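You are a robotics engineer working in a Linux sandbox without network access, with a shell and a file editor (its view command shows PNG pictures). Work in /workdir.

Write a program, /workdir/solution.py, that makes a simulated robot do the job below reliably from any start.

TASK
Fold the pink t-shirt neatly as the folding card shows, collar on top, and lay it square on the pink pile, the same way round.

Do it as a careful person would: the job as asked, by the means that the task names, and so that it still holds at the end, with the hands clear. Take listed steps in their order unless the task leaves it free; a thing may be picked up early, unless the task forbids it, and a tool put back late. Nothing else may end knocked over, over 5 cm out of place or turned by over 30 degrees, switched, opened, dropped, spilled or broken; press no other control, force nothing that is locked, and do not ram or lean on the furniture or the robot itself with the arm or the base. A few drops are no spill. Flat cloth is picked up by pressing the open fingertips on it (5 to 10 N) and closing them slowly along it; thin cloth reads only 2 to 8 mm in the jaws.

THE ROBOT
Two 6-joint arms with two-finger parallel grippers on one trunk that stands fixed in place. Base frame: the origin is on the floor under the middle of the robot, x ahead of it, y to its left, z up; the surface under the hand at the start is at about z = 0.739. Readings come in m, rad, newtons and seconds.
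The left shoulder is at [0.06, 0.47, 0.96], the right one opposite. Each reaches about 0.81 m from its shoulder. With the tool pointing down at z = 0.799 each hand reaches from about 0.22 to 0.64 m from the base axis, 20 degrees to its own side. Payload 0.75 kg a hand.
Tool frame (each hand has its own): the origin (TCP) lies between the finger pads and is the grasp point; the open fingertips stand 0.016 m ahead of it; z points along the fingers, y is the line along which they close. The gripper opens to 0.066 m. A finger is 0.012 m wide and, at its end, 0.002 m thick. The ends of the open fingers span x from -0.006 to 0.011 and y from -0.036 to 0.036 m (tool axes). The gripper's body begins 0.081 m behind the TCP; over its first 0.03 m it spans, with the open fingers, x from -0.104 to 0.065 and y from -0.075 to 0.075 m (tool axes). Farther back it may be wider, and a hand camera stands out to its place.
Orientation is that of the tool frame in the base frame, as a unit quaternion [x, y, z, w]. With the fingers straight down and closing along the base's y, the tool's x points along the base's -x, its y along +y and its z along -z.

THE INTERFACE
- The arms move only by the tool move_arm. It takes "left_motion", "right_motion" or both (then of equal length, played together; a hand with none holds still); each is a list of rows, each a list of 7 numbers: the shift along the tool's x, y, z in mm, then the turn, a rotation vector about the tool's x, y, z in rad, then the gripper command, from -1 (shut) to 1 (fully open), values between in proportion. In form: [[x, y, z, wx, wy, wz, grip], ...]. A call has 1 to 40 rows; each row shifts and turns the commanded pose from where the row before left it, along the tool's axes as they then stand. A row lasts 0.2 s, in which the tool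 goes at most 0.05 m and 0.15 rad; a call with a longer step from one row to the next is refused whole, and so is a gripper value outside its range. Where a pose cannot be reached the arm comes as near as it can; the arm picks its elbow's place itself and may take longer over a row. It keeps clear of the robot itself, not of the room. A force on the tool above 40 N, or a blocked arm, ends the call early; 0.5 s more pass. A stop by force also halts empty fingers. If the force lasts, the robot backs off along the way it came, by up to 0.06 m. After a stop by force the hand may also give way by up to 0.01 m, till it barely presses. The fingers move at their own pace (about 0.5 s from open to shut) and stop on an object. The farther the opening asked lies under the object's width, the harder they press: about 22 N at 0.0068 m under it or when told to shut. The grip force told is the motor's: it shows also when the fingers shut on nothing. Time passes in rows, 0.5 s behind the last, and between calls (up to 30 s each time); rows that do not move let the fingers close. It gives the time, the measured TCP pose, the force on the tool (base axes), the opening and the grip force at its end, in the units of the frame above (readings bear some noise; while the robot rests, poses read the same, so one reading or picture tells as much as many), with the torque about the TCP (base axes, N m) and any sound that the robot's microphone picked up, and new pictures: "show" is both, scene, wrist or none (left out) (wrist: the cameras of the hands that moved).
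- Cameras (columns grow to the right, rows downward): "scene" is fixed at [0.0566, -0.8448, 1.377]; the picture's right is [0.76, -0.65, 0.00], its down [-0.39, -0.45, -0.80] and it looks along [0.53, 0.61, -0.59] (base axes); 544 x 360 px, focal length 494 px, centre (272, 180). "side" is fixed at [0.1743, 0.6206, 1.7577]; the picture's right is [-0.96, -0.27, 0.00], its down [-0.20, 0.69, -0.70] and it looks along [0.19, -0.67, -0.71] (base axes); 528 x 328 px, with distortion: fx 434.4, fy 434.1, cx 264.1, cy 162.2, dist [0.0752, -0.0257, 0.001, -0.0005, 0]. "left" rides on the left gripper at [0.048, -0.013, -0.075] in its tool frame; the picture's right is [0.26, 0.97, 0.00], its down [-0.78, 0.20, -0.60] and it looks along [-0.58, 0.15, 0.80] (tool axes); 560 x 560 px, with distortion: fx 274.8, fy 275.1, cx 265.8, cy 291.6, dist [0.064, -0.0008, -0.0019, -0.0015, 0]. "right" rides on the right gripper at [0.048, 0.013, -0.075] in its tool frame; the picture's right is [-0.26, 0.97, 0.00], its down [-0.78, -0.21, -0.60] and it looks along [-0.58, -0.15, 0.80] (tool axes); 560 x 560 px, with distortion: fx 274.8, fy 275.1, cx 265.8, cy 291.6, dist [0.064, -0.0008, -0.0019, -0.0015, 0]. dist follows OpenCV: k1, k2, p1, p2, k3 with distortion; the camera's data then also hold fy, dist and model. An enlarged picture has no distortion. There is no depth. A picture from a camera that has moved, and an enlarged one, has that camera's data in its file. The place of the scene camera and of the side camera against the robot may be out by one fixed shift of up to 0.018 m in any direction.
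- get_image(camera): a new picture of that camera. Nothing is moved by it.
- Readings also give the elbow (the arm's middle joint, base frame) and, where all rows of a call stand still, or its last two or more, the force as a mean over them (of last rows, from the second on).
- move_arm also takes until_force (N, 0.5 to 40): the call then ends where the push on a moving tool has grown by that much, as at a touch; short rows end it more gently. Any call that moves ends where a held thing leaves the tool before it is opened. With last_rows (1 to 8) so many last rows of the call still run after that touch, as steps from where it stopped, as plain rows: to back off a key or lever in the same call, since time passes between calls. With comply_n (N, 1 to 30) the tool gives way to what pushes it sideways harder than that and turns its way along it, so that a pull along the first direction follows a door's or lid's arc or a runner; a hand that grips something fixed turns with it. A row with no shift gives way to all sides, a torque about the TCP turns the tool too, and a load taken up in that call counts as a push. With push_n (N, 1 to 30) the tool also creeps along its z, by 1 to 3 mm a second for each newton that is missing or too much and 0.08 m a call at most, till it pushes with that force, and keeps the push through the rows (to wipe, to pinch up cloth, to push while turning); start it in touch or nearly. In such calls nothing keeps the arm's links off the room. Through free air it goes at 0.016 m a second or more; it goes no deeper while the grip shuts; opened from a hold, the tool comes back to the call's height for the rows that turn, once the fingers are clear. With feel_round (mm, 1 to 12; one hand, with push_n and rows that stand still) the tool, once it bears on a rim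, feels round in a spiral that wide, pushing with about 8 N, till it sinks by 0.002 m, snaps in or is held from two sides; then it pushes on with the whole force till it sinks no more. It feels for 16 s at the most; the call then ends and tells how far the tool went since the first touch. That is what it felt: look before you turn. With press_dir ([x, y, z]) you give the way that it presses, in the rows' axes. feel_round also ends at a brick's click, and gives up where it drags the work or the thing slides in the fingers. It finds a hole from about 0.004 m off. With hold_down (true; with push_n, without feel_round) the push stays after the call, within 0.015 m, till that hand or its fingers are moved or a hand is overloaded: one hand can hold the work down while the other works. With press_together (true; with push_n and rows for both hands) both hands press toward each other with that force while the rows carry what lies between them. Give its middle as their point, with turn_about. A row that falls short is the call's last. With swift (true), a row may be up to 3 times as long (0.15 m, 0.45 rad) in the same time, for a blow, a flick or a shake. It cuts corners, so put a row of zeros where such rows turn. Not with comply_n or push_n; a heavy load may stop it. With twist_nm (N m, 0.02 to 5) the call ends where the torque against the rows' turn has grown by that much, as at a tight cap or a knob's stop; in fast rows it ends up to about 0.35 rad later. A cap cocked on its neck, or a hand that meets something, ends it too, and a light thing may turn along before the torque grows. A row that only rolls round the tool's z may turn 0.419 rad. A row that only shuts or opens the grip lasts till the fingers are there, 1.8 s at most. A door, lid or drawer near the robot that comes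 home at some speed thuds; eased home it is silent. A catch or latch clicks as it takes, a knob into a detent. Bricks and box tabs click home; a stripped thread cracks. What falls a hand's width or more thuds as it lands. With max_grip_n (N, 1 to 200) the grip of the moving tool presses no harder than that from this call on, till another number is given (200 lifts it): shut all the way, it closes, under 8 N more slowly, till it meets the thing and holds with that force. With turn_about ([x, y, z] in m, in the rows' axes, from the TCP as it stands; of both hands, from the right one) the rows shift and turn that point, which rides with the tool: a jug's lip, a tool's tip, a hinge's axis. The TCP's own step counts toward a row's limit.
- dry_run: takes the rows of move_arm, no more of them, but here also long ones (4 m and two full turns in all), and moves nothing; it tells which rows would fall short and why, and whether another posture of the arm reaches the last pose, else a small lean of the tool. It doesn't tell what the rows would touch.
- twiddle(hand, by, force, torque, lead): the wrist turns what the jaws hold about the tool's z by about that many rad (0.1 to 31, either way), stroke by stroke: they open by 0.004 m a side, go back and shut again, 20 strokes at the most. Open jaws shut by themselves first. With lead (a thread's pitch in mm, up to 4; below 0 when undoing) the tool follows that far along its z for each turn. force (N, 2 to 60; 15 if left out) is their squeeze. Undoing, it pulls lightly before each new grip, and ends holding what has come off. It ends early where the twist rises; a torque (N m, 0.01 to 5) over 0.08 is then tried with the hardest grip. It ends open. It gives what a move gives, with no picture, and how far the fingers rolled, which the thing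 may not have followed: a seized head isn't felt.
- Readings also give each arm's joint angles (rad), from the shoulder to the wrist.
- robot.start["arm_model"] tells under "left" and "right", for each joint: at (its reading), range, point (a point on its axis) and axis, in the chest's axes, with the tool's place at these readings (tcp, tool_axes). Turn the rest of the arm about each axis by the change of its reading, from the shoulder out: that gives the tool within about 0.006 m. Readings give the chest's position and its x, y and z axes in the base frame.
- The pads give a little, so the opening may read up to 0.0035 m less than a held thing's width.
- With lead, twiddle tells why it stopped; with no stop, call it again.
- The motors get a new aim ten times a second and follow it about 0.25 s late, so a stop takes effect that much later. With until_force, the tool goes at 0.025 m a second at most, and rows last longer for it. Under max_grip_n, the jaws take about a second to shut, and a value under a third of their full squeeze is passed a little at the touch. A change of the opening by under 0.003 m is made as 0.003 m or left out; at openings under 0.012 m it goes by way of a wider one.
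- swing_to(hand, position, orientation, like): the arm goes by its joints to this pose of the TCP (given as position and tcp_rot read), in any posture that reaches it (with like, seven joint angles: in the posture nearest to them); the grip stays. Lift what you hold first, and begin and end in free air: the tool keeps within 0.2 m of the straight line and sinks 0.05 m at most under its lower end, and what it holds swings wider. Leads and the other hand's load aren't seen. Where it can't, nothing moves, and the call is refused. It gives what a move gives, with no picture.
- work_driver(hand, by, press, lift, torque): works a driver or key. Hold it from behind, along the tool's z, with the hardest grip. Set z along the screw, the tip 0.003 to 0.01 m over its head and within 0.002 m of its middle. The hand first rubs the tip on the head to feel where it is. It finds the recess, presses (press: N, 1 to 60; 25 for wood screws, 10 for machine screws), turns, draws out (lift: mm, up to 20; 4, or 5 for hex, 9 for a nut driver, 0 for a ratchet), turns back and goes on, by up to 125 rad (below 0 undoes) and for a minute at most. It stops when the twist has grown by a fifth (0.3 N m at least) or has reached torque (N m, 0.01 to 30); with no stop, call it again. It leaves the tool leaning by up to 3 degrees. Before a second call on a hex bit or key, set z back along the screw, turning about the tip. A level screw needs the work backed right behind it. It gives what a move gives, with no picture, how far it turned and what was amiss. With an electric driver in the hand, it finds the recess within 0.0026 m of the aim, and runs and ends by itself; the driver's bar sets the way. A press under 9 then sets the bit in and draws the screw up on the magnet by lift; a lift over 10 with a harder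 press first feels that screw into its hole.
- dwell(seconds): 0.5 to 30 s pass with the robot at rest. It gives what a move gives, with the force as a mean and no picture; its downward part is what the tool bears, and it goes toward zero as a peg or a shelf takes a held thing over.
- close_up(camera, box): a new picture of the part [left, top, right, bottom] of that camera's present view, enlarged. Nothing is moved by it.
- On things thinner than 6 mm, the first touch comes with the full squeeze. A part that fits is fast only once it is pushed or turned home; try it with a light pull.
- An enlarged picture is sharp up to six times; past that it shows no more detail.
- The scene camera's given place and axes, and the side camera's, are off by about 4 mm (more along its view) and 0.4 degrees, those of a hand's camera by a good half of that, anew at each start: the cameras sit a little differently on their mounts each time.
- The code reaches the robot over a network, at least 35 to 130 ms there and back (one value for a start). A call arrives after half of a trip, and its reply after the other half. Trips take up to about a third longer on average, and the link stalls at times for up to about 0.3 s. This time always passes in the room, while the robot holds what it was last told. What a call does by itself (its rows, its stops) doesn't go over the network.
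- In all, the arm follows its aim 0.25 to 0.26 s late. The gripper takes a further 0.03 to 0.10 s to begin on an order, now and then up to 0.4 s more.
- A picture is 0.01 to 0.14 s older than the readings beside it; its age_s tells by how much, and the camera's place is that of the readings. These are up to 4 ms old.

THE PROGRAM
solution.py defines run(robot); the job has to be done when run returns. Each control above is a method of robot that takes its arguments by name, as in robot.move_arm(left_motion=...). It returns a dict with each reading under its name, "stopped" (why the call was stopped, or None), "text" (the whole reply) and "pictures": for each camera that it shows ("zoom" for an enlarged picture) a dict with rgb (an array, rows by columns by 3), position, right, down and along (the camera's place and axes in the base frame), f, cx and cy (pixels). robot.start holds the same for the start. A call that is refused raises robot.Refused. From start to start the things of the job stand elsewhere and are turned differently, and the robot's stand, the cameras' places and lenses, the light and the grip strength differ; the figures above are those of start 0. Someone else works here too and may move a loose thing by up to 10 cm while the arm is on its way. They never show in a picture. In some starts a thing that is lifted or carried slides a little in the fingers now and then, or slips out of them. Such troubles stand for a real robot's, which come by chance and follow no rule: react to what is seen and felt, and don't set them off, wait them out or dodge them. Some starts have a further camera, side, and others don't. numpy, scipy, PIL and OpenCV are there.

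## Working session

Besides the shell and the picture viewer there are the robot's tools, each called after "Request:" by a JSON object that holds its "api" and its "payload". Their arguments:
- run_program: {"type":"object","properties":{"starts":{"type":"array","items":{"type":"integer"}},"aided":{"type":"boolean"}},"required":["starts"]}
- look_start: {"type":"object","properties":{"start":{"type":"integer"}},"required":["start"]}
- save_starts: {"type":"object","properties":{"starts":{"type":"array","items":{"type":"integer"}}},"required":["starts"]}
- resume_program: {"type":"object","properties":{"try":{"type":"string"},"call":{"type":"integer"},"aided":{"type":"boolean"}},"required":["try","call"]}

Start 0 reads:
clock: 0.0
left_position: [0.3271, 0.134, 1.0495]
left_tcp_rot: [0.002, 1.0, 0.009, -0.007]
left_contact_force: [0.1, -0.1, 1.2]
left_wrist_torque: [0.01, 0.02, 0.02]
left_opening: 0.0659
left_grasp_force: 0.1
left_joint angles: [0.899, 0.258, 0.0, 1.264, 0.0, 1.642, 0.894]
left_elbow: [0.144, 0.365, 1.235]
right_position: [0.3324, -0.1184, 1.0244]
right_tcp_rot: [-0.002, 1.0, -0.01, -0.007]
right_contact_force: [0.3, 0.8, 0.4]
right_wrist_torque: [-0.03, 0.02, -0.02]
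right_opening: 0.0659
right_grasp_force: 0.1
right_joint angles: [0.913, 0.314, 0.0, 1.265, 0.0, 1.585, 0.908]
right_elbow: [0.151, -0.352, 1.227]
chest position: [0.0001, -0.0001, 0.96]
chest axes: [[1.0, 0.0, 0.0], [0.0, 1.0, 0.0], [0.0, 0.0, 1.0]]
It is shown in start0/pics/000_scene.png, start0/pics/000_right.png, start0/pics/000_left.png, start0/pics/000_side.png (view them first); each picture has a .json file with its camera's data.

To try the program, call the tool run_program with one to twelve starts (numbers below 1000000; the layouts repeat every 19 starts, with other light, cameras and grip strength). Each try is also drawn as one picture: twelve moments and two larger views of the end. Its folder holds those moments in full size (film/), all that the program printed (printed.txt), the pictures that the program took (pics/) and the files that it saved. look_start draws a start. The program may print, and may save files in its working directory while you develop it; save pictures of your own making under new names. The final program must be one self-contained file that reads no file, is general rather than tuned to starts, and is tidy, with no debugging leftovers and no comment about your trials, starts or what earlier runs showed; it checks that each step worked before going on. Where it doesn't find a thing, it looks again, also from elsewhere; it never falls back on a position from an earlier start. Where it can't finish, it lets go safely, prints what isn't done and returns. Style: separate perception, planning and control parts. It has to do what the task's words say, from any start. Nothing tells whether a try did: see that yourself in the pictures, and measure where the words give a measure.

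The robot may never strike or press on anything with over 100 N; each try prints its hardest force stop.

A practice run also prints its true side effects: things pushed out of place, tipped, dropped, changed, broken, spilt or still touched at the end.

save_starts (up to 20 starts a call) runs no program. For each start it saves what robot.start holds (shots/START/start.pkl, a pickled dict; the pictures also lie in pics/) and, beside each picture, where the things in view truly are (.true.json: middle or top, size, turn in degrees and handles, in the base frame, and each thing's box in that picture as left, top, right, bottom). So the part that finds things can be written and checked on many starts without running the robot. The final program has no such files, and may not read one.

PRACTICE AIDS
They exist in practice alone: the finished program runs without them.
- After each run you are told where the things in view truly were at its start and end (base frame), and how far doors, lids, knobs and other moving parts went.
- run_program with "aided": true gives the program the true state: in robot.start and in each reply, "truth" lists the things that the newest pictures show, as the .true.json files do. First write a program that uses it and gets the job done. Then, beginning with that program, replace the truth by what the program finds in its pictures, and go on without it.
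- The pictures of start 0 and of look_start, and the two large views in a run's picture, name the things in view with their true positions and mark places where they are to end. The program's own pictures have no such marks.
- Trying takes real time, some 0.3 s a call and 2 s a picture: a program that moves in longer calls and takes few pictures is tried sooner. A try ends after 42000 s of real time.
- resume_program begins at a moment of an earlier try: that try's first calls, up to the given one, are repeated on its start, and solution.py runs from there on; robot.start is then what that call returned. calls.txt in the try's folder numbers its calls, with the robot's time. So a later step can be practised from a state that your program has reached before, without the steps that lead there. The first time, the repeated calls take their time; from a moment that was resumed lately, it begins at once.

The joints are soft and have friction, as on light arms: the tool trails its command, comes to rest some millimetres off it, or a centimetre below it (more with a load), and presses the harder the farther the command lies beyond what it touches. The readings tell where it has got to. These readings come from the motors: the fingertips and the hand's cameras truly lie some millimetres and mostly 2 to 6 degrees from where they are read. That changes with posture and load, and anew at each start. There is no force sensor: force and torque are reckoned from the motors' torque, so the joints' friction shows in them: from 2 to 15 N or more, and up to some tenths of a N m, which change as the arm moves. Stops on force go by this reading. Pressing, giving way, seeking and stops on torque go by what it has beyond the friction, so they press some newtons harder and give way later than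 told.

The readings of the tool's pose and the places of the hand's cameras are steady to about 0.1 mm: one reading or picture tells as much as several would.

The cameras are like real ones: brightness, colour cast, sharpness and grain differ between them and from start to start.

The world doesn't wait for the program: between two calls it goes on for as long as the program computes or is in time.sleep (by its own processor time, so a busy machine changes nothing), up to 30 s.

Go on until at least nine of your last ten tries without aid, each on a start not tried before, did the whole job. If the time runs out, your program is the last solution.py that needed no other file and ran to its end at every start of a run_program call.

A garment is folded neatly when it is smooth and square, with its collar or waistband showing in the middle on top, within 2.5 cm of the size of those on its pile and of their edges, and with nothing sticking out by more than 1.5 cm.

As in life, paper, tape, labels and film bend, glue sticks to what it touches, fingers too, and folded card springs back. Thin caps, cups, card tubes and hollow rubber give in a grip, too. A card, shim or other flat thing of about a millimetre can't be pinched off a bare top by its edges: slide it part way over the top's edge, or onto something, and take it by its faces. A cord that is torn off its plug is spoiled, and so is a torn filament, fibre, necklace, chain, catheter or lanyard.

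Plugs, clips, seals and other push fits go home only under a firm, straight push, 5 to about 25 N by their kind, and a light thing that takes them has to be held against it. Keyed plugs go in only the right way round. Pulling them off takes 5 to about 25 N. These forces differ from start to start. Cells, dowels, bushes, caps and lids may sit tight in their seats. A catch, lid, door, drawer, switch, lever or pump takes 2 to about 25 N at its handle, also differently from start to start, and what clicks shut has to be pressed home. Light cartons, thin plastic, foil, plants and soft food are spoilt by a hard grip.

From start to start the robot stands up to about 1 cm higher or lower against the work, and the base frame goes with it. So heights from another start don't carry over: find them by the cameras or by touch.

```bash
cd /workdir; ls -laR . | head -50; nproc; free -g; python3 -c "import cv2, scipy, numpy; print(cv2.__version__, scipy.__version__, numpy.__version__)"; python3 --version
```

```text
.:
total 16
drwxr-xr-x  4 agent agent 4096 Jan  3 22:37 .
drwxr-xr-x 22 root  root  4096 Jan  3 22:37 ..
drwxr-xr-x  2 agent agent 4096 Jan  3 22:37 pics
drwxr-xr-x  3 agent agent 4096 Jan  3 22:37 start0

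./pics:
total 8
drwxr-xr-x 2 agent agent 4096 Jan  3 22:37 .
drwxr-xr-x 4 agent agent 4096 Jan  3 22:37 ..

./start0:
total 12
drwxr-xr-x 3 agent agent 4096 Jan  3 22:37 .
drwxr-xr-x 4 agent agent 4096 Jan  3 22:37 ..
drwxr-xr-x 2 agent agent 4096 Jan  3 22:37 pics

./start0/pics:
total 1336
drwxr-xr-x 2 agent agent   4096 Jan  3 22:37 .
drwxr-xr-x 3 agent agent   4096 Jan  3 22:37 ..
-rw-r--r-- 1 agent agent    275 Jan  1  1970 000_left.json
-rw-r--r-- 1 agent agent 345635 Jan  1  1970 000_left.png
-rw-r--r-- 1 agent agent    278 Jan  1  1970 000_right.json
-rw-r--r-- 1 agent agent 402451 Jan  1  1970 000_right.png
-rw-r--r-- 1 agent agent    197 Jan  1  1970 000_scene.json
-rw-r--r-- 1 agent agent 311323 Jan  1  1970 000_scene.png
-rw-r--r-- 1 agent agent    276 Jan  1  1970 000_side.json
-rw-r--r-- 1 agent agent 273952 Jan  1  1970 000_side.png
2
               total        used        free      shared  buff/cache   available
Mem:               3           0           3           0           0           3
Swap:              0           0           0
4.12.0 1.16.1 2.3.5
Python 3.13.15
```

View /workdir/start0/pics/000_scene.png

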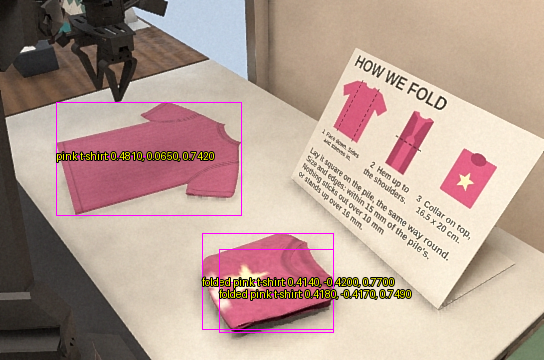

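View /workdir/start0/pics/000_side.png

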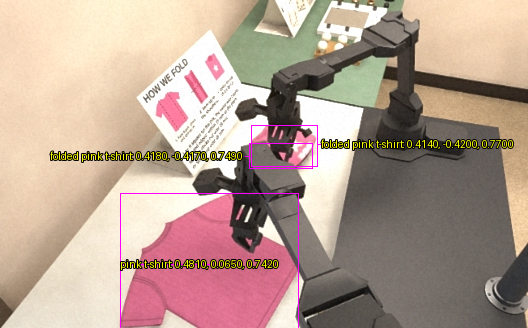

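View /workdir/start0/pics/000_left.png

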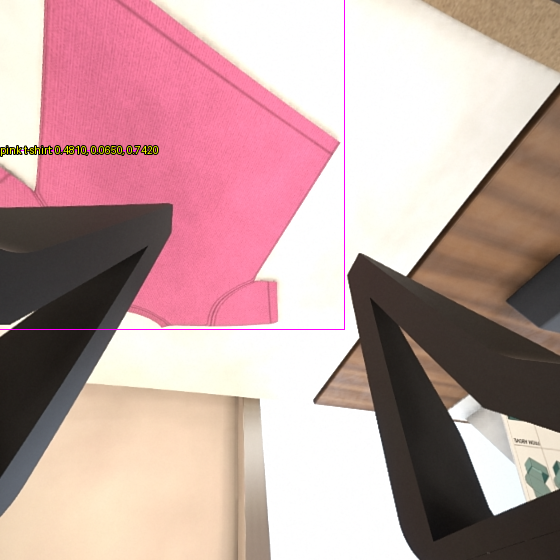

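View /workdir/start0/pics/000_right.png

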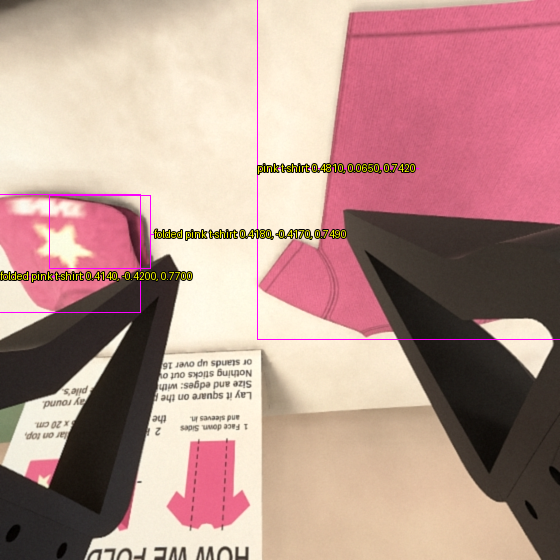

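Request:
{"api": "save_starts", "payload": {"starts": [0,1,2,3,4,5,6,7,8,9,10,11,12,13,14,15,16,17,18,19]}}

```text
shots/0: start.pkl, pics/000_scene.true.json, pics/000_right.true.json, pics/000_left.true.json, pics/000_side.true.json
shots/1: start.pkl, pics/000_scene.true.json, pics/000_right.true.json, pics/000_left.true.json, pics/000_side.true.json
shots/2: start.pkl, pics/000_scene.true.json, pics/000_right.true.json, pics/000_left.true.json, pics/000_side.true.json
shots/3: start.pkl, pics/000_scene.true.json, pics/000_right.true.json, pics/000_left.true.json, pics/000_side.true.json
shots/4: start.pkl, pics/000_scene.true.json, pics/000_right.true.json, pics/000_left.true.json, pics/000_side.true.json
shots/5: start.pkl, pics/000_scene.true.json, pics/000_right.true.json, pics/000_left.true.json, pics/000_side.true.json
shots/6: start.pkl, pics/000_scene.true.json, pics/000_right.true.json, pics/000_left.true.json, pics/000_side.true.json
shots/7: start.pkl, pics/000_scene.true.json, pics/000_right.true.json, pics/000_left.true.json, pics/000_side.true.json
shots/8: start.pkl, pics/000_scene.true.json, pics/000_right.true.json, pics/000_left.true.json, pics/000_side.true.json
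shots/9: start.pkl, pics/000_scene.true.json, pics/000_right.true.json, pics/000_left.true.json, pics/000_side.true.json
shots/10: start.pkl, pics/000_scene.true.json, pics/000_right.true.json, pics/000_left.true.json, pics/000_side.true.json
shots/11: start.pkl, pics/000_scene.true.json, pics/000_right.true.json, pics/000_left.true.json, pics/000_side.true.json
shots/12: start.pkl, pics/000_scene.true.json, pics/000_right.true.json, pics/000_left.true.json, pics/000_side.true.json
shots/13: start.pkl, pics/000_scene.true.json, pics/000_right.true.json, pics/000_left.true.json, pics/000_side.true.json
shots/14: start.pkl, pics/000_scene.true.json, pics/000_right.true.json, pics/000_left.true.json, pics/000_side.true.json
shots/15: start.pkl, pics/000_scene.true.json, pics/000_right.true.json, pics/000_left.true.json, pics/000_side.true.json
shots/16: start.pkl, pics/000_scene.true.json, pics/000_right.true.json, pics/000_left.true.json, pics/000_side.true.json
shots/17: start.pkl, pics/000_scene.true.json, pics/000_right.true.json, pics/000_left.true.json, pics/000_side.true.json
shots/18: start.pkl, pics/000_scene.true.json, pics/000_right.true.json, pics/000_left.true.json, pics/000_side.true.json
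shots/19: start.pkl, pics/000_scene.true.json, pics/000_right.true.json, pics/000_left.true.json, pics/000_side.true.json
```

```bash
cd /workdir; cat start0/pics/*.json; python3 -c "
from PIL import Image
im=Image.open('start0/pics/000_scene.png').crop((280,40,544,320)); im.resize((264*4,280*4),Image.LANCZOS).save('/tmp/card.png')"
```

```text
{"position": [0.281, 0.121, 1.1243], "right": [-0.2528, 0.9673, 0.0215], "down": [0.7858, 0.1923, 0.5879], "along": [0.5646, 0.1655, -0.8087], "f": 274.8, "cx": 265.8, "cy": 291.6, "fy": 275.1, "dist": [0.064, -0.0008, -0.0019, -0.0015, 0], "model": "radial", "age_s": 0.053}{"position": [0.2851, -0.1043, 1.1002], "right": [0.2515, 0.9677, -0.0213], "down": [0.7852, -0.191, 0.5891], "along": [0.566, -0.1649, -0.8078], "f": 274.8, "cx": 265.8, "cy": 291.6, "fy": 275.1, "dist": [0.064, -0.0008, -0.0019, -0.0015, 0], "model": "radial", "age_s": 0.051}{"position": [0.0566, -0.8448, 1.377], "right": [0.7574, -0.653, 0.0], "down": [-0.3881, -0.4501, -0.8042], "along": [0.5251, 0.6091, -0.5944], "f": 494.5, "cx": 272.0, "cy": 180.0, "age_s": 0.049}{"position": [0.1743, 0.6206, 1.7577], "right": [-0.9617, -0.274, 0.0], "down": [-0.1954, 0.6858, -0.7011], "along": [0.1921, -0.6743, -0.7131], "f": 434.4, "cx": 264.1, "cy": 162.2, "fy": 434.1, "dist": [0.0752, -0.0257, 0.001, -0.0005, 0], "model": "radial", "age_s": 0.047}
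```

View /tmp/card.png

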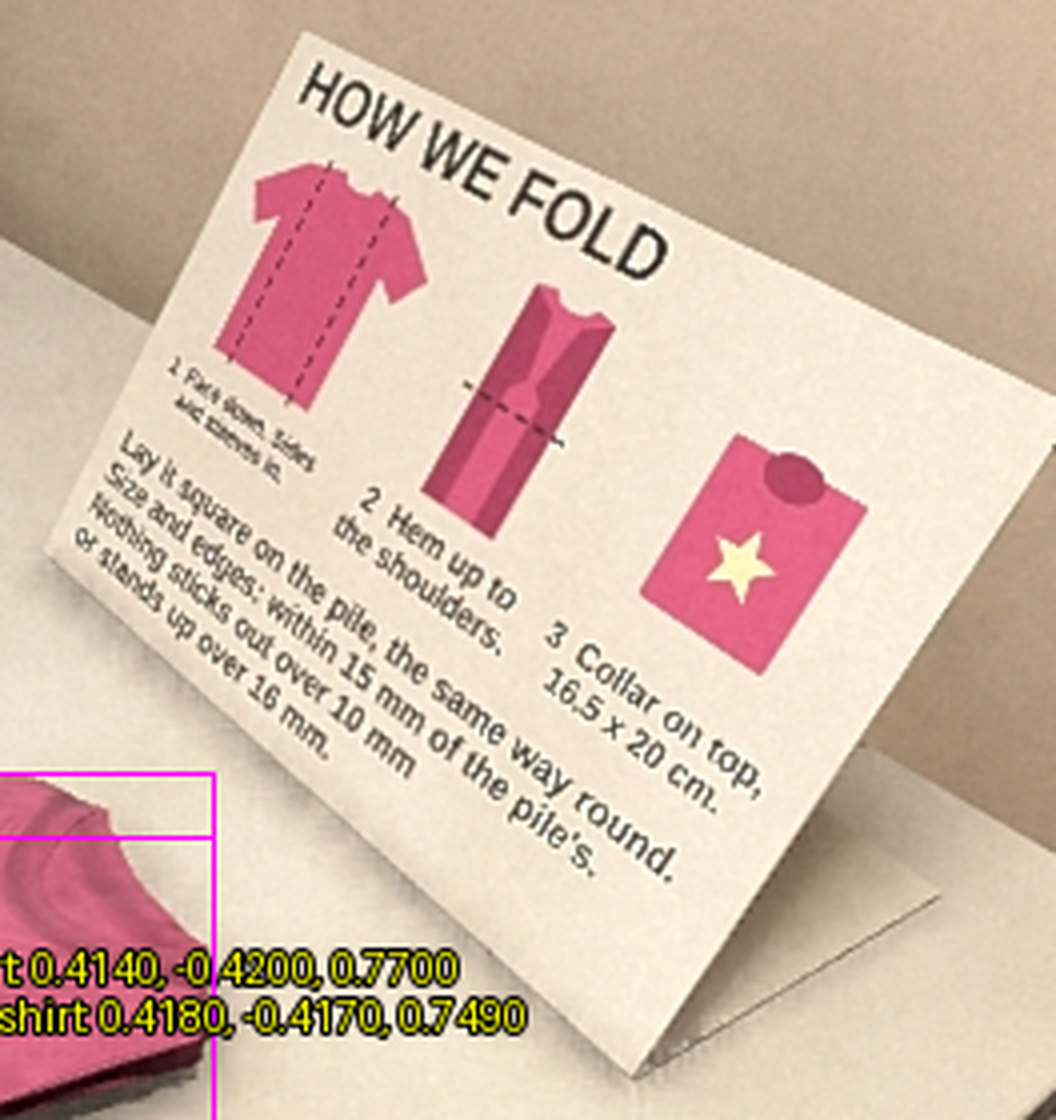

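```bash
cd /workdir; ls shots/0 shots/0/pics; cat shots/0/pics/000_scene.true.json; echo; python3 -c "
import pickle
d=pickle.load(open('shots/0/start.pkl','rb'))
for k,v in d.items():
    if k=='pictures':
        for c,p in v.items(): print(c,{a:(b if a!='rgb' else b.shape) for a,b in p.items()})
    else: print(k,':',v)
"
for i in $(seq 0 19); do echo $i; cat shots/$i/pics/000_scene.true.json; echo; done
```

```text
shots/0:
pics
start.pkl

shots/0/pics:
000_left.json
000_left.png
000_left.true.json
000_right.json
000_right.png
000_right.true.json
000_scene.json
000_scene.png
000_scene.true.json
000_side.json
000_side.png
000_side.true.json
{"time_s": 0.0, "things": [{"name": "pink t-shirt", "centre": [0.481, 0.065, 0.742], "corners": [[0.246, -0.031, 0.741], [0.523, -0.183, 0.742], [0.636, 0.263, 0.742], [0.32, 0.261, 0.742]], "top_z": 0.748, "own_corners": [[0.246, -0.031, 0.741], [0.32, 0.261, 0.742], [0.636, 0.263, 0.742], [0.523, -0.183, 0.742]], "lies_open": 1.0, "neck": [0.656, 0.02, 0.741], "box": [56, 102, 241, 215]}, {"name": "folded pink t-shirt", "centre": [0.414, -0.42, 0.77], "size": [0.18, 0.199, 0.02], "yaw": -107.0, "tilt": 0, "foot_top_z": [0.76, 0.78], "box": [202, 233, 333, 329]}, {"name": "folded pink t-shirt", "centre": [0.418, -0.417, 0.749], "size": [0.18, 0.199, 0.02], "yaw": -109.0, "tilt": 0, "foot_top_z": [0.737, 0.762], "box": [219, 249, 333, 332]}]}
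stopped : None
text : clock: 0.0
left_position: [0.3271, 0.134, 1.0495]
left_tcp_rot: [0.002, 1.0, 0.009, -0.007]
left_contact_force: [0.1, -0.1, 1.2]
left_wrist_torque: [0.01, 0.02, 0.02]
left_opening: 0.0659
left_grasp_force: 0.1
left_joint angles: [0.899, 0.258, 0.0, 1.264, 0.0, 1.642, 0.894]
left_elbow: [0.144, 0.365, 1.235]
right_position: [0.3324, -0.1184, 1.0244]
right_tcp_rot: [-0.002, 1.0, -0.01, -0.007]
right_contact_force: [0.3, 0.8, 0.4]
right_wrist_torque: [-0.03, 0.02, -0.02]
right_opening: 0.0659
right_grasp_force: 0.1
right_joint angles: [0.913, 0.314, 0.0, 1.265, 0.0, 1.585, 0.908]
right_elbow: [0.151, -0.352, 1.227]
chest position: [0.0001, -0.0001, 0.96]
chest axes: [[1.0, 0.0, 0.0], [0.0, 1.0, 0.0], [0.0, 0.0, 1.0]]
clock : 0.0
left_position : [0.3271, 0.134, 1.0495]
left_tcp_rot : [0.002, 1.0, 0.009, -0.007]
left_contact_force : [0.1, -0.1, 1.2]
left_wrist_torque : [0.01, 0.02, 0.02]
left_opening : 0.0659
left_grasp_force : 0.1
left_joint angles : [0.899, 0.258, 0.0, 1.264, 0.0, 1.642, 0.894]
left_elbow : [0.144, 0.365, 1.235]
right_position : [0.3324, -0.1184, 1.0244]
right_tcp_rot : [-0.002, 1.0, -0.01, -0.007]
right_contact_force : [0.3, 0.8, 0.4]
right_wrist_torque : [-0.03, 0.02, -0.02]
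right_opening : 0.0659
right_grasp_force : 0.1
right_joint angles : [0.913, 0.314, 0.0, 1.265, 0.0, 1.585, 0.908]
right_elbow : [0.151, -0.352, 1.227]
chest position : [0.0001, -0.0001, 0.96]
chest axes : [[1.0, 0.0, 0.0], [0.0, 1.0, 0.0], [0.0, 0.0, 1.0]]
scene {'position': array([ 0.0566, -0.8448,  1.377 ]), 'right': array([ 0.7574, -0.653 ,  0.    ]), 'down': array([-0.3881, -0.4501, -0.8042]), 'along': array([ 0.5251,  0.6091, -0.5944]), 'f': 494.5, 'cx': 272.0, 'cy': 180.0, 'age_s': 0.049, 'rgb': (360, 544, 3)}
right {'position': array([ 0.2851, -0.1043,  1.1002]), 'right': array([ 0.2515,  0.9677, -0.0213]), 'down': array([ 0.7852, -0.191 ,  0.5891]), 'along': array([ 0.566 , -0.1649, -0.8078]), 'f': 274.8, 'cx': 265.8, 'cy': 291.6, 'fy': 275.1, 'dist': array([ 0.064 , -0.0008, -0.0019, -0.0015,  0.    ]), 'model': 'radial', 'age_s': 0.051, 'rgb': (560, 560, 3)}
left {'position': array([0.281 , 0.121 , 1.1243]), 'right': array([-0.2528,  0.9673,  0.0215]), 'down': array([0.7858, 0.1923, 0.5879]), 'along': array([ 0.5646,  0.1655, -0.8087]), 'f': 274.8, 'cx': 265.8, 'cy': 291.6, 'fy': 275.1, 'dist': array([ 0.064 , -0.0008, -0.0019, -0.0015,  0.    ]), 'model': 'radial', 'age_s': 0.053, 'rgb': (560, 560, 3)}
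side {'position': array([0.1743, 0.6206, 1.7577]), 'right': array([-0.9617, -0.274 ,  0.    ]), 'down': array([-0.1954,  0.6858, -0.7011]), 'along': array([ 0.1921, -0.6743, -0.7131]), 'f': 434.4, 'cx': 264.1, 'cy': 162.2, 'fy': 434.1, 'dist': array([ 0.0752, -0.0257,  0.001 , -0.0005,  0.    ]), 'model': 'radial', 'age_s': 0.047, 'rgb': (328, 528, 3)}
arm_model : {'left': {'at': [0.89884, 0.25866, 0.0, 1.26397, 0.0007, 1.64288, 0.89413], 'range': [[-3.05433, 3.05433], [-1.81514, 1.22173], [0.0, 0.0], [0.03491, 3.10669], [-3.05433, 3.05433], [-1.8326, 2.19911], [-3.05433, 3.05433]], 'point': [[0.06, 0.47, -0.048], [0.06, 0.47, 0.0], [0.06, 0.47, 0.0], [0.1436, 0.3649, 0.2748], [0.268, 0.2086, 0.2844], [0.3301, 0.1304, 0.2892], [0.3285, 0.1323, 0.1845]], 'axis': [[0.0, 0.0, -1.0], [0.7826, 0.6225, 0.0], [0.0, 0.0, 0.0], [0.7826, 0.6225, 0.0], [-0.6218, 0.7817, -0.0481], [0.7826, 0.6225, -0.0008], [0.0155, -0.0183, 0.9997]], 'slides': [False, False, False, False, False, False, False], 'tcp': [0.3271, 0.134, 0.0895], 'tool_axes': [[-0.9999, 0.0039, 0.0148], [0.0041, 0.9998, 0.0182], [-0.0147, 0.0183, -0.9997]]}, 'right': {'at': [0.91228, 0.31451, 0.0, 1.26536, -0.00035, 1.58493, 0.90809], 'range': [[-3.05433, 3.05433], [-1.81514, 1.22173], [0.0, 0.0], [0.03491, 3.10669], [-3.05433, 3.05433], [-1.8326, 2.19911], [-3.05433, 3.05433]], 'point': [[0.06, -0.47, -0.0481], [0.06, -0.47, 0.0], [0.06, -0.47, 0.0], [0.1514, -0.3518, 0.2669], [0.2738, -0.1936, 0.2651], [0.335, -0.1146, 0.2642], [0.3336, -0.1165, 0.1594]], 'axis': [[0.0, 0.0, 1.0], [-0.7909, 0.6119, 0.0], [0.0, 0.0, 0.0], [-0.7909, 0.6119, 0.0], [0.6119, 0.7909, -0.009], [-0.7909, 0.6119, -0.0004], [-0.0138, -0.0186, -0.9997]], 'slides': [False, False, False, False, False, False, False], 'tcp': [0.3323, -0.1183, 0.0645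], 'tool_axes': [[-0.9999, -0.0033, 0.0131], [-0.0036, 0.9998, -0.0185], [-0.013, -0.0186, -0.9997]]}}
0
{"time_s": 0.0, "things": [{"name": "pink t-shirt", "centre": [0.481, 0.065, 0.742], "corners": [[0.246, -0.031, 0.741], [0.523, -0.183, 0.742], [0.636, 0.263, 0.742], [0.32, 0.261, 0.742]], "top_z": 0.748, "own_corners": [[0.246, -0.031, 0.741], [0.32, 0.261, 0.742], [0.636, 0.263, 0.742], [0.523, -0.183, 0.742]], "lies_open": 1.0, "neck": [0.656, 0.02, 0.741], "box": [56, 102, 241, 215]}, {"name": "folded pink t-shirt", "centre": [0.414, -0.42, 0.77], "size": [0.18, 0.199, 0.02], "yaw": -107.0, "tilt": 0, "foot_top_z": [0.76, 0.78], "box": [202, 233, 333, 329]}, {"name": "folded pink t-shirt", "centre": [0.418, -0.417, 0.749], "size": [0.18, 0.199, 0.02], "yaw": -109.0, "tilt": 0, "foot_top_z": [0.737, 0.762], "box": [219, 249, 333, 332]}]}
1
{"time_s": 0.0, "things": [{"name": "pink t-shirt", "centre": [0.425, 0.074, 0.743], "corners": [[0.208, 0.206, 0.743], [0.234, -0.094, 0.742], [0.546, -0.147, 0.744], [0.506, 0.312, 0.744]], "top_z": 0.749, "own_corners": [[0.234, -0.094, 0.742], [0.208, 0.206, 0.743], [0.506, 0.312, 0.744], [0.546, -0.147, 0.744]], "lies_open": 1.0, "neck": [0.604, 0.09, 0.742], "box": [124, 215, 319, 360]}, {"name": "folded pink t-shirt", "centre": [0.5, -0.379, 0.771], "size": [0.18, 0.199, 0.02], "yaw": -109.0, "tilt": 0, "foot_top_z": [0.761, 0.781], "box": [265, 154, 339, 199]}, {"name": "folded pink t-shirt", "centre": [0.502, -0.377, 0.751], "size": [0.18, 0.199, 0.02], "yaw": -111.0, "tilt": 0, "foot_top_z": [0.738, 0.763], "box": [263, 166, 335, 203]}]}
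2
{"time_s": 0.0, "things": [{"name": "pink t-shirt", "centre": [0.454, -0.11, 0.748], "corners": [[0.242, 0.03, 0.748], [0.257, -0.27, 0.747], [0.567, -0.335, 0.749], [0.544, 0.125, 0.749]], "top_z": 0.754, "own_corners": [[0.257, -0.27, 0.747], [0.242, 0.03, 0.748], [0.544, 0.125, 0.749], [0.567, -0.335, 0.749]], "lies_open": 1.0, "neck": [0.634, -0.101, 0.747], "box": [66, 207, 364, 360]}, {"name": "folded pink t-shirt", "centre": [0.327, -0.517, 0.776], "size": [0.18, 0.199, 0.02], "yaw": -87.0, "tilt": 0, "foot_top_z": [0.766, 0.786], "box": [362, 183, 472, 249]}, {"name": "folded pink t-shirt", "centre": [0.332, -0.508, 0.756], "size": [0.18, 0.199, 0.02], "yaw": -89.0, "tilt": 0, "foot_top_z": [0.743, 0.768], "box": [357, 208, 462, 258]}]}
3
{"time_s": 0.0, "things": [{"name": "pink t-shirt", "centre": [0.426, -0.112, 0.736], "corners": [[0.205, -0.238, 0.736], [0.5, -0.352, 0.737], [0.552, 0.105, 0.737], [0.239, 0.061, 0.736]], "top_z": 0.742, "own_corners": [[0.205, -0.238, 0.736], [0.239, 0.061, 0.736], [0.552, 0.105, 0.737], [0.5, -0.352, 0.737]], "lies_open": 1.0, "neck": [0.605, -0.132, 0.735], "box": [107, 211, 392, 360]}, {"name": "folded pink t-shirt", "centre": [0.379, -0.537, 0.764], "size": [0.18, 0.199, 0.02], "yaw": -83.0, "tilt": 0, "foot_top_z": [0.754, 0.774], "box": [346, 155, 443, 218]}, {"name": "folded pink t-shirt", "centre": [0.385, -0.53, 0.744], "size": [0.18, 0.199, 0.02], "yaw": -86.0, "tilt": 0, "foot_top_z": [0.731, 0.756], "box": [342, 182, 432, 226]}, {"name": "folding card", "centre": [0.686, -0.485, 0.866], "size": [0.42, 0.193, 0.265], "yaw": -86.0, "tilt": 0, "foot_top_z": [0.734, 0.999], "box": [189, 26, 348, 213]}]}
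4
{"time_s": 0.0, "things": [{"name": "pink t-shirt", "centre": [0.452, -0.059, 0.746], "corners": [[0.248, 0.093, 0.746], [0.246, -0.208, 0.745], [0.551, -0.29, 0.746], [0.555, 0.17, 0.746]], "top_z": 0.752, "own_corners": [[0.246, -0.208, 0.745], [0.248, 0.093, 0.746], [0.555, 0.17, 0.746], [0.551, -0.29, 0.746]], "lies_open": 1.0, "neck": [0.632, -0.06, 0.745], "box": [96, 81, 290, 236]}, {"name": "folded pink t-shirt", "centre": [0.405, -0.519, 0.774], "size": [0.18, 0.199, 0.02], "yaw": -111.0, "tilt": 0, "foot_top_z": [0.764, 0.784], "box": [231, 270, 348, 360]}, {"name": "folded pink t-shirt", "centre": [0.409, -0.517, 0.753], "size": [0.18, 0.199, 0.02], "yaw": -114.0, "tilt": 0, "foot_top_z": [0.741, 0.766], "box": [326, 280, 348, 356]}]}
5
{"time_s": 0.0, "things": [{"name": "pink t-shirt", "centre": [0.413, 0.034, 0.743], "corners": [[0.199, -0.103, 0.742], [0.499, -0.203, 0.743], [0.529, 0.257, 0.743], [0.219, 0.197, 0.743]], "top_z": 0.749, "own_corners": [[0.199, -0.103, 0.742], [0.219, 0.197, 0.743], [0.529, 0.257, 0.743], [0.499, -0.203, 0.743]], "lies_open": 1.0, "neck": [0.593, 0.022, 0.742], "box": [72, 176, 312, 323]}, {"name": "folded pink t-shirt", "centre": [0.406, -0.392, 0.771], "size": [0.18, 0.199, 0.02], "yaw": -115.0, "tilt": 0, "foot_top_z": [0.761, 0.781], "box": [311, 283, 450, 360]}, {"name": "folded pink t-shirt", "centre": [0.408, -0.391, 0.75], "size": [0.18, 0.199, 0.02], "yaw": -118.0, "tilt": 0, "foot_top_z": [0.738, 0.763], "box": [312, 331, 446, 360]}, {"name": "folding card", "centre": [0.724, -0.333, 0.873], "size": [0.42, 0.193, 0.265], "yaw": -100.0, "tilt": 0, "foot_top_z": [0.74, 1.006], "box": [319, 80, 544, 309]}]}
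6
{"time_s": 0.0, "things": [{"name": "pink t-shirt", "centre": [0.411, 0.066, 0.746], "corners": [[0.19, 0.192, 0.746], [0.225, -0.107, 0.745], [0.538, -0.151, 0.746], [0.484, 0.307, 0.746]], "top_z": 0.752, "own_corners": [[0.225, -0.107, 0.745], [0.19, 0.192, 0.746], [0.484, 0.307, 0.746], [0.538, -0.151, 0.746]], "lies_open": 1.0, "neck": [0.59, 0.087, 0.745], "box": [150, 104, 300, 202]}, {"name": "folded pink t-shirt", "centre": [0.38, -0.455, 0.774], "size": [0.18, 0.199, 0.02], "yaw": -99.0, "tilt": 0, "foot_top_z": [0.764, 0.784], "box": [266, 228, 358, 296]}, {"name": "folded pink t-shirt", "centre": [0.385, -0.451, 0.753], "size": [0.18, 0.199, 0.02], "yaw": -101.0, "tilt": 0, "foot_top_z": [0.741, 0.766], "box": [276, 240, 358, 298]}, {"name": "folding card", "centre": [0.636, -0.406, 0.876], "size": [0.42, 0.193, 0.265], "yaw": -87.0, "tilt": 0, "foot_top_z": [0.743, 1.009], "box": [307, 89, 490, 287]}]}
7
{"time_s": 0.0, "things": [{"name": "pink t-shirt", "centre": [0.446, -0.051, 0.744], "corners": [[0.219, 0.064, 0.744], [0.269, -0.233, 0.744], [0.584, -0.261, 0.745], [0.508, 0.193, 0.745]], "top_z": 0.75, "own_corners": [[0.269, -0.233, 0.744], [0.219, 0.064, 0.744], [0.508, 0.193, 0.745], [0.584, -0.261, 0.745]], "lies_open": 1.0, "neck": [0.624, -0.02, 0.744], "box": [162, 121, 304, 203]}, {"name": "folded pink t-shirt", "centre": [0.403, -0.452, 0.772], "size": [0.18, 0.199, 0.02], "yaw": -68.0, "tilt": 0, "foot_top_z": [0.762, 0.783], "box": [203, 214, 298, 276]}, {"name": "folded pink t-shirt", "centre": [0.405, -0.441, 0.752], "size": [0.18, 0.199, 0.02], "yaw": -71.0, "tilt": 0, "foot_top_z": [0.739, 0.764], "box": [206, 247, 298, 279]}]}
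8
{"time_s": 0.0, "things": [{"name": "pink t-shirt", "centre": [0.471, 0.095, 0.747], "corners": [[0.258, -0.044, 0.746], [0.559, -0.141, 0.748], [0.585, 0.319, 0.747], [0.275, 0.257, 0.747]], "top_z": 0.753, "own_corners": [[0.258, -0.044, 0.746], [0.275, 0.257, 0.747], [0.585, 0.319, 0.747], [0.559, -0.141, 0.748]], "lies_open": 1.0, "neck": [0.651, 0.084, 0.746], "box": [152, 86, 286, 190]}, {"name": "folded pink t-shirt", "centre": [0.409, -0.335, 0.775], "size": [0.18, 0.199, 0.02], "yaw": -98.0, "tilt": 0, "foot_top_z": [0.765, 0.785], "box": [213, 218, 292, 282]}, {"name": "folded pink t-shirt", "centre": [0.414, -0.331, 0.754], "size": [0.18, 0.199, 0.02], "yaw": -101.0, "tilt": 0, "foot_top_z": [0.742, 0.767], "box": [228, 230, 292, 282]}]}
9
{"time_s": 0.0, "things": [{"name": "pink t-shirt", "centre": [0.426, -0.003, 0.738], "corners": [[0.206, 0.125, 0.739], [0.238, -0.174, 0.738], [0.551, -0.221, 0.739], [0.502, 0.237, 0.739]], "top_z": 0.745, "own_corners": [[0.238, -0.174, 0.738], [0.206, 0.125, 0.739], [0.502, 0.237, 0.739], [0.551, -0.221, 0.739]], "lies_open": 1.0, "neck": [0.605, 0.016, 0.738], "box": [134, 164, 295, 243]}, {"name": "folded pink t-shirt", "centre": [0.409, -0.4, 0.767], "size": [0.18, 0.199, 0.02], "yaw": -87.0, "tilt": 0, "foot_top_z": [0.756, 0.777], "box": [257, 233, 352, 294]}, {"name": "folded pink t-shirt", "centre": [0.414, -0.395, 0.746], "size": [0.18, 0.199, 0.02], "yaw": -89.0, "tilt": 0, "foot_top_z": [0.734, 0.758], "box": [257, 264, 350, 298]}, {"name": "folding card", "centre": [0.701, -0.404, 0.869], "size": [0.42, 0.193, 0.265], "yaw": -87.0, "tilt": 0, "foot_top_z": [0.736, 1.002], "box": [301, 107, 485, 276]}]}
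10
{"time_s": 0.0, "things": [{"name": "pink t-shirt", "centre": [0.406, 0.042, 0.751], "corners": [[0.199, 0.19, 0.752], [0.203, -0.111, 0.751], [0.51, -0.187, 0.752], [0.504, 0.274, 0.752]], "top_z": 0.758, "own_corners": [[0.203, -0.111, 0.751], [0.199, 0.19, 0.752], [0.504, 0.274, 0.752], [0.51, -0.187, 0.752]], "lies_open": 1.0, "neck": [0.586, 0.045, 0.751], "box": [69, 132, 267, 229]}, {"name": "folded pink t-shirt", "centre": [0.379, -0.407, 0.78], "size": [0.18, 0.199, 0.02], "yaw": -87.0, "tilt": 0, "foot_top_z": [0.769, 0.79], "box": [232, 231, 359, 320]}, {"name": "folded pink t-shirt", "centre": [0.385, -0.401, 0.759], "size": [0.18, 0.199, 0.02], "yaw": -90.0, "tilt": 0, "foot_top_z": [0.747, 0.771], "box": [233, 275, 357, 324]}]}
11
{"time_s": 0.0, "things": [{"name": "pink t-shirt", "centre": [0.418, 0.121, 0.744], "corners": [[0.194, 0.24, 0.744], [0.237, -0.058, 0.743], [0.551, -0.093, 0.744], [0.485, 0.363, 0.744]], "top_z": 0.75, "own_corners": [[0.237, -0.058, 0.743], [0.194, 0.24, 0.744], [0.485, 0.363, 0.744], [0.551, -0.093, 0.744]], "lies_open": 1.0, "neck": [0.597, 0.146, 0.743], "box": [77, 93, 287, 229]}, {"name": "folded pink t-shirt", "centre": [0.374, -0.339, 0.772], "size": [0.18, 0.199, 0.02], "yaw": -59.0, "tilt": 0, "foot_top_z": [0.762, 0.782], "box": [243, 256, 353, 360]}, {"name": "folded pink t-shirt", "centre": [0.374, -0.332, 0.751], "size": [0.18, 0.199, 0.02], "yaw": -61.0, "tilt": 0, "foot_top_z": [0.739, 0.764], "box": [241, 274, 298, 360]}]}
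12
{"time_s": 0.0, "things": [{"name": "pink t-shirt", "centre": [0.465, 0.091, 0.747], "corners": [[0.239, 0.208, 0.748], [0.286, -0.089, 0.747], [0.601, -0.121, 0.748], [0.529, 0.334, 0.748]], "top_z": 0.754, "own_corners": [[0.286, -0.089, 0.747], [0.239, 0.208, 0.748], [0.529, 0.334, 0.748], [0.601, -0.121, 0.748]], "lies_open": 1.0, "neck": [0.643, 0.119, 0.747], "box": [118, 199, 383, 360]}, {"name": "folded pink t-shirt", "centre": [0.405, -0.286, 0.776], "size": [0.18, 0.199, 0.02], "yaw": -89.0, "tilt": 0, "foot_top_z": [0.765, 0.786], "box": [358, 176, 464, 251]}, {"name": "folded pink t-shirt", "centre": [0.41, -0.281, 0.755], "size": [0.18, 0.199, 0.02], "yaw": -92.0, "tilt": 0, "foot_top_z": [0.743, 0.767], "box": [352, 197, 452, 257]}]}
13
{"time_s": 0.0, "things": [{"name": "pink t-shirt", "centre": [0.405, -0.123, 0.74], "corners": [[0.182, -0.243, 0.74], [0.474, -0.364, 0.741], [0.537, 0.092, 0.741], [0.223, 0.055, 0.741]], "top_z": 0.747, "own_corners": [[0.182, -0.243, 0.74], [0.223, 0.055, 0.741], [0.537, 0.092, 0.741], [0.474, -0.364, 0.741]], "lies_open": 1.0, "neck": [0.584, -0.147, 0.74], "box": [122, 170, 272, 246]}, {"name": "folded pink t-shirt", "centre": [0.34, -0.482, 0.769], "size": [0.18, 0.199, 0.02], "yaw": -109.0, "tilt": 0, "foot_top_z": [0.758, 0.779], "box": [221, 238, 310, 292]}, {"name": "folded pink t-shirt", "centre": [0.344, -0.479, 0.748], "size": [0.18, 0.199, 0.02], "yaw": -112.0, "tilt": 0, "foot_top_z": [0.736, 0.76], "box": [227, 267, 310, 295]}]}
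14
{"time_s": 0.0, "things": [{"name": "pink t-shirt", "centre": [0.431, -0.045, 0.736], "corners": [[0.22, 0.097, 0.736], [0.232, -0.204, 0.736], [0.541, -0.271, 0.737], [0.522, 0.189, 0.737]], "top_z": 0.742, "own_corners": [[0.232, -0.204, 0.736], [0.22, 0.097, 0.736], [0.522, 0.189, 0.737], [0.541, -0.271, 0.737]], "lies_open": 1.0, "neck": [0.611, -0.038, 0.735], "box": [46, 72, 269, 239]}, {"name": "folded pink t-shirt", "centre": [0.388, -0.437, 0.764], "size": [0.18, 0.199, 0.02], "yaw": -74.0, "tilt": 0, "foot_top_z": [0.754, 0.774], "box": [194, 221, 324, 337]}, {"name": "folded pink t-shirt", "centre": [0.391, -0.427, 0.744], "size": [0.18, 0.199, 0.02], "yaw": -76.0, "tilt": 0, "foot_top_z": [0.731, 0.756], "box": [220, 271, 322, 337]}]}
15
{"time_s": 0.0, "things": [{"name": "pink t-shirt", "centre": [0.415, -0.084, 0.736], "corners": [[0.203, -0.225, 0.736], [0.505, -0.319, 0.737], [0.527, 0.141, 0.737], [0.217, 0.076, 0.736]], "top_z": 0.742, "own_corners": [[0.203, -0.225, 0.736], [0.217, 0.076, 0.736], [0.527, 0.141, 0.737], [0.505, -0.319, 0.737]], "lies_open": 1.0, "neck": [0.595, -0.092, 0.736], "box": [120, 211, 371, 360]}, {"name": "folded pink t-shirt", "centre": [0.409, -0.549, 0.764], "size": [0.18, 0.199, 0.02], "yaw": -123.0, "tilt": 0, "foot_top_z": [0.754, 0.774], "box": [368, 150, 455, 217]}, {"name": "folded pink t-shirt", "centre": [0.41, -0.544, 0.744], "size": [0.18, 0.199, 0.02], "yaw": -125.0, "tilt": 0, "foot_top_z": [0.731, 0.756], "box": [367, 182, 447, 220]}]}
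16
{"time_s": 0.0, "things": [{"name": "pink t-shirt", "centre": [0.463, -0.007, 0.742], "corners": [[0.257, -0.155, 0.742], [0.562, -0.238, 0.743], [0.567, 0.222, 0.743], [0.26, 0.146, 0.743]], "top_z": 0.748, "own_corners": [[0.257, -0.155, 0.742], [0.26, 0.146, 0.743], [0.567, 0.222, 0.743], [0.562, -0.238, 0.743]], "lies_open": 1.0, "neck": [0.643, -0.009, 0.742], "box": [162, 224, 348, 360]}, {"name": "folded pink t-shirt", "centre": [0.453, -0.518, 0.771], "size": [0.18, 0.199, 0.02], "yaw": -65.0, "tilt": 0, "foot_top_z": [0.76, 0.781], "box": [282, 127, 349, 170]}, {"name": "folded pink t-shirt", "centre": [0.454, -0.507, 0.75], "size": [0.18, 0.199, 0.02], "yaw": -67.0, "tilt": 0, "foot_top_z": [0.738, 0.762], "box": [281, 142, 346, 176]}]}
17
{"time_s": 0.0, "things": [{"name": "pink t-shirt", "centre": [0.508, -0.069, 0.736], "corners": [[0.307, 0.087, 0.736], [0.299, -0.214, 0.736], [0.603, -0.302, 0.737], [0.615, 0.159, 0.737]], "top_z": 0.742, "own_corners": [[0.299, -0.214, 0.736], [0.307, 0.087, 0.736], [0.615, 0.159, 0.737], [0.603, -0.302, 0.737]], "lies_open": 1.0, "neck": [0.688, -0.073, 0.735], "box": [118, 169, 307, 290]}, {"name": "folded pink t-shirt", "centre": [0.413, -0.388, 0.764], "size": [0.18, 0.199, 0.02], "yaw": -109.0, "tilt": 0, "foot_top_z": [0.754, 0.774], "box": [217, 252, 345, 336]}, {"name": "folded pink t-shirt", "centre": [0.416, -0.386, 0.744], "size": [0.18, 0.199, 0.02], "yaw": -112.0, "tilt": 0, "foot_top_z": [0.731, 0.756], "box": [225, 301, 344, 341]}]}
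18
{"time_s": 0.0, "things": [{"name": "pink t-shirt", "centre": [0.42, -0.037, 0.747], "corners": [[0.193, 0.077, 0.747], [0.243, -0.22, 0.747], [0.558, -0.247, 0.748], [0.481, 0.207, 0.748]], "top_z": 0.753, "own_corners": [[0.243, -0.22, 0.747], [0.193, 0.077, 0.747], [0.481, 0.207, 0.748], [0.558, -0.247, 0.748]], "lies_open": 1.0, "neck": [0.597, -0.007, 0.747], "box": [167, 179, 295, 250]}, {"name": "folded pink t-shirt", "centre": [0.416, -0.388, 0.775], "size": [0.18, 0.199, 0.02], "yaw": -61.0, "tilt": 0, "foot_top_z": [0.765, 0.785], "box": [271, 225, 330, 266]}, {"name": "folded pink t-shirt", "centre": [0.417, -0.379, 0.755], "size": [0.18, 0.199, 0.02], "yaw": -63.0, "tilt": 0, "foot_top_z": [0.742, 0.767], "box": [268, 237, 319, 270]}]}
19
{"time_s": 0.0, "things": [{"name": "pink t-shirt", "centre": [0.481, 0.065, 0.746], "corners": [[0.246, -0.031, 0.746], [0.523, -0.183, 0.747], [0.636, 0.263, 0.747], [0.32, 0.261, 0.746]], "top_z": 0.752, "own_corners": [[0.246, -0.031, 0.746], [0.32, 0.261, 0.746], [0.636, 0.263, 0.747], [0.523, -0.183, 0.747]], "lies_open": 1.0, "neck": [0.656, 0.02, 0.745], "box": [25, 215, 330, 360]}, {"name": "folded pink t-shirt", "centre": [0.414, -0.42, 0.774], "size": [0.18, 0.199, 0.02], "yaw": -107.0, "tilt": 0, "foot_top_z": [0.764, 0.784], "box": [219, 129, 314, 174]}, {"name": "folded pink t-shirt", "centre": [0.418, -0.417, 0.754], "size": [0.18, 0.199, 0.02], "yaw": -109.0, "tilt": 0, "foot_top_z": [0.741, 0.766], "box": [216, 149, 311, 178]}]}
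```

```bash
cd /workdir; mkdir -p dev; cat > dev/mont.py <<'E'
import pickle, numpy as np, cv2,sys
def mont(ims, cols, w=None):
    H=max(i.shape[0] for i in ims); W=max(i.shape[1] for i in ims)
    rows=(len(ims)+cols-1)//cols
    out=np.zeros((rows*H,cols*W,3),np.uint8)
    for k,i in enumerate(ims):
        if i.ndim==2: i=np.dstack([i]*3)
        out[k//cols*H:k//cols*H+i.shape[0],k%cols*W:k%cols*W+i.shape[1]]=i
    return out
if __name__=='__main__':
    for cam in ['scene','side']:
        ims=[]
        for s in range(20):
            d=pickle.load(open(f'shots/{s}/start.pkl','rb'))
            if cam in d['pictures']:
                im=np.array(d['pictures'][cam]['rgb']).astype(np.uint8).copy()
                print(s,cam,im.shape,d['pictures'][cam]['position'],d['pictures'][cam]['f'])
            else: im=np.zeros((100,100,3),np.uint8)
            cv2.putText(im,str(s),(5,25),0,0.8,(0,255,0),2)
            ims.append(im[:,:,::-1])
        cv2.imwrite(f'/tmp/{cam}_a.png',mont(ims[:9],3))
        cv2.imwrite(f'/tmp/{cam}_b.png',mont(ims[9:],3))
E
python3 dev/mont.py
```

```text
0 scene (360, 544, 3) [ 0.0566 -0.8448  1.377 ] 494.5
1 scene (360, 544, 3) [-0.0751  0.5246  1.8456] 494.5
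2 scene (360, 544, 3) [-0.0827  0.2434  1.3769] 494.5
3 scene (360, 544, 3) [0.0108 0.3038 1.4658] 494.5
4 scene (360, 544, 3) [ 0.1898 -0.8236  1.5938] 491.5
5 scene (360, 544, 3) [-0.1052 -0.5709  1.3929] 478.3
6 scene (360, 544, 3) [-0.0771 -1.0605  1.6811] 494.5
7 scene (360, 544, 3) [ 0.2404 -1.3133  1.5512] 494.5
8 scene (360, 544, 3) [ 0.2226 -0.9762  1.8859] 494.5
9 scene (360, 544, 3) [-0.2525 -1.0266  1.5323] 494.5
10 scene (360, 544, 3) [-0.0806 -0.8343  1.3789] 479.6
11 scene (360, 544, 3) [ 0.0923 -0.6119  1.6477] 494.5
12 scene (360, 544, 3) [0.0147 0.3924 1.5517] 494.5
13 scene (360, 544, 3) [-0.3229 -1.185   1.5052] 494.5
14 scene (360, 544, 3) [ 0.1415 -0.7716  1.5167] 494.5
15 scene (360, 544, 3) [0.0461 0.1351 1.6083] 474.8
16 scene (360, 544, 3) [0.1664 0.5697 1.7569] 494.5
17 scene (360, 544, 3) [-0.1018 -0.8009  1.3286] 485.5
18 scene (360, 544, 3) [-0.5889 -1.1414  1.7822] 494.5
19 scene (360, 544, 3) [0.272  0.5403 1.3569] 494.5
0 side (328, 528, 3) [0.1743 0.6206 1.7577] 434.4
1 side (328, 528, 3) [ 0.3289 -0.8936  1.4028] 429.9
2 side (328, 528, 3) [-0.4267 -1.0303  1.5552] 434.4
3 side (328, 528, 3) [ 0.255  -0.9358  1.4648] 390.3
4 side (328, 528, 3) [-0.0985  0.2016  1.4097] 434.4
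5 side (328, 528, 3) [-0.6144 -0.9982  1.7462] 434.4
6 side (328, 528, 3) [-0.3559  0.5996  2.2237] 434.4
7 side (328, 528, 3) [-0.3248 -1.4548  1.7581] 434.4
8 side (328, 528, 3) [ 0.039  -1.5696  1.7611] 434.4
9 side (328, 528, 3) [ 0.9346 -1.1037  1.531 ] 434.4
10 side (328, 528, 3) [ 0.0178 -1.5916  1.7592] 434.4
11 side (328, 528, 3) [0.6304 0.38   1.665 ] 434.4
12 side (328, 528, 3) [ 0.0232 -0.9215  1.7935] 434.4
13 side (328, 528, 3) [-0.7537 -1.689   2.1416] 434.4
14 side (328, 528, 3) [0.6154 0.3154 1.5012] 434.4
15 side (328, 528, 3) [-0.019  -1.2917  1.5411] 434.4
16 side (328, 528, 3) [ 0.2169 -0.8027  1.513 ] 434.4
17 side (328, 528, 3) [-0.8724 -1.5851  1.9233] 434.4
18 side (328, 528, 3) [ 0.0959 -0.9158  1.3351] 434.4
19 side (328, 528, 3) [-0.0161 -0.8182  1.3571] 434.4
```

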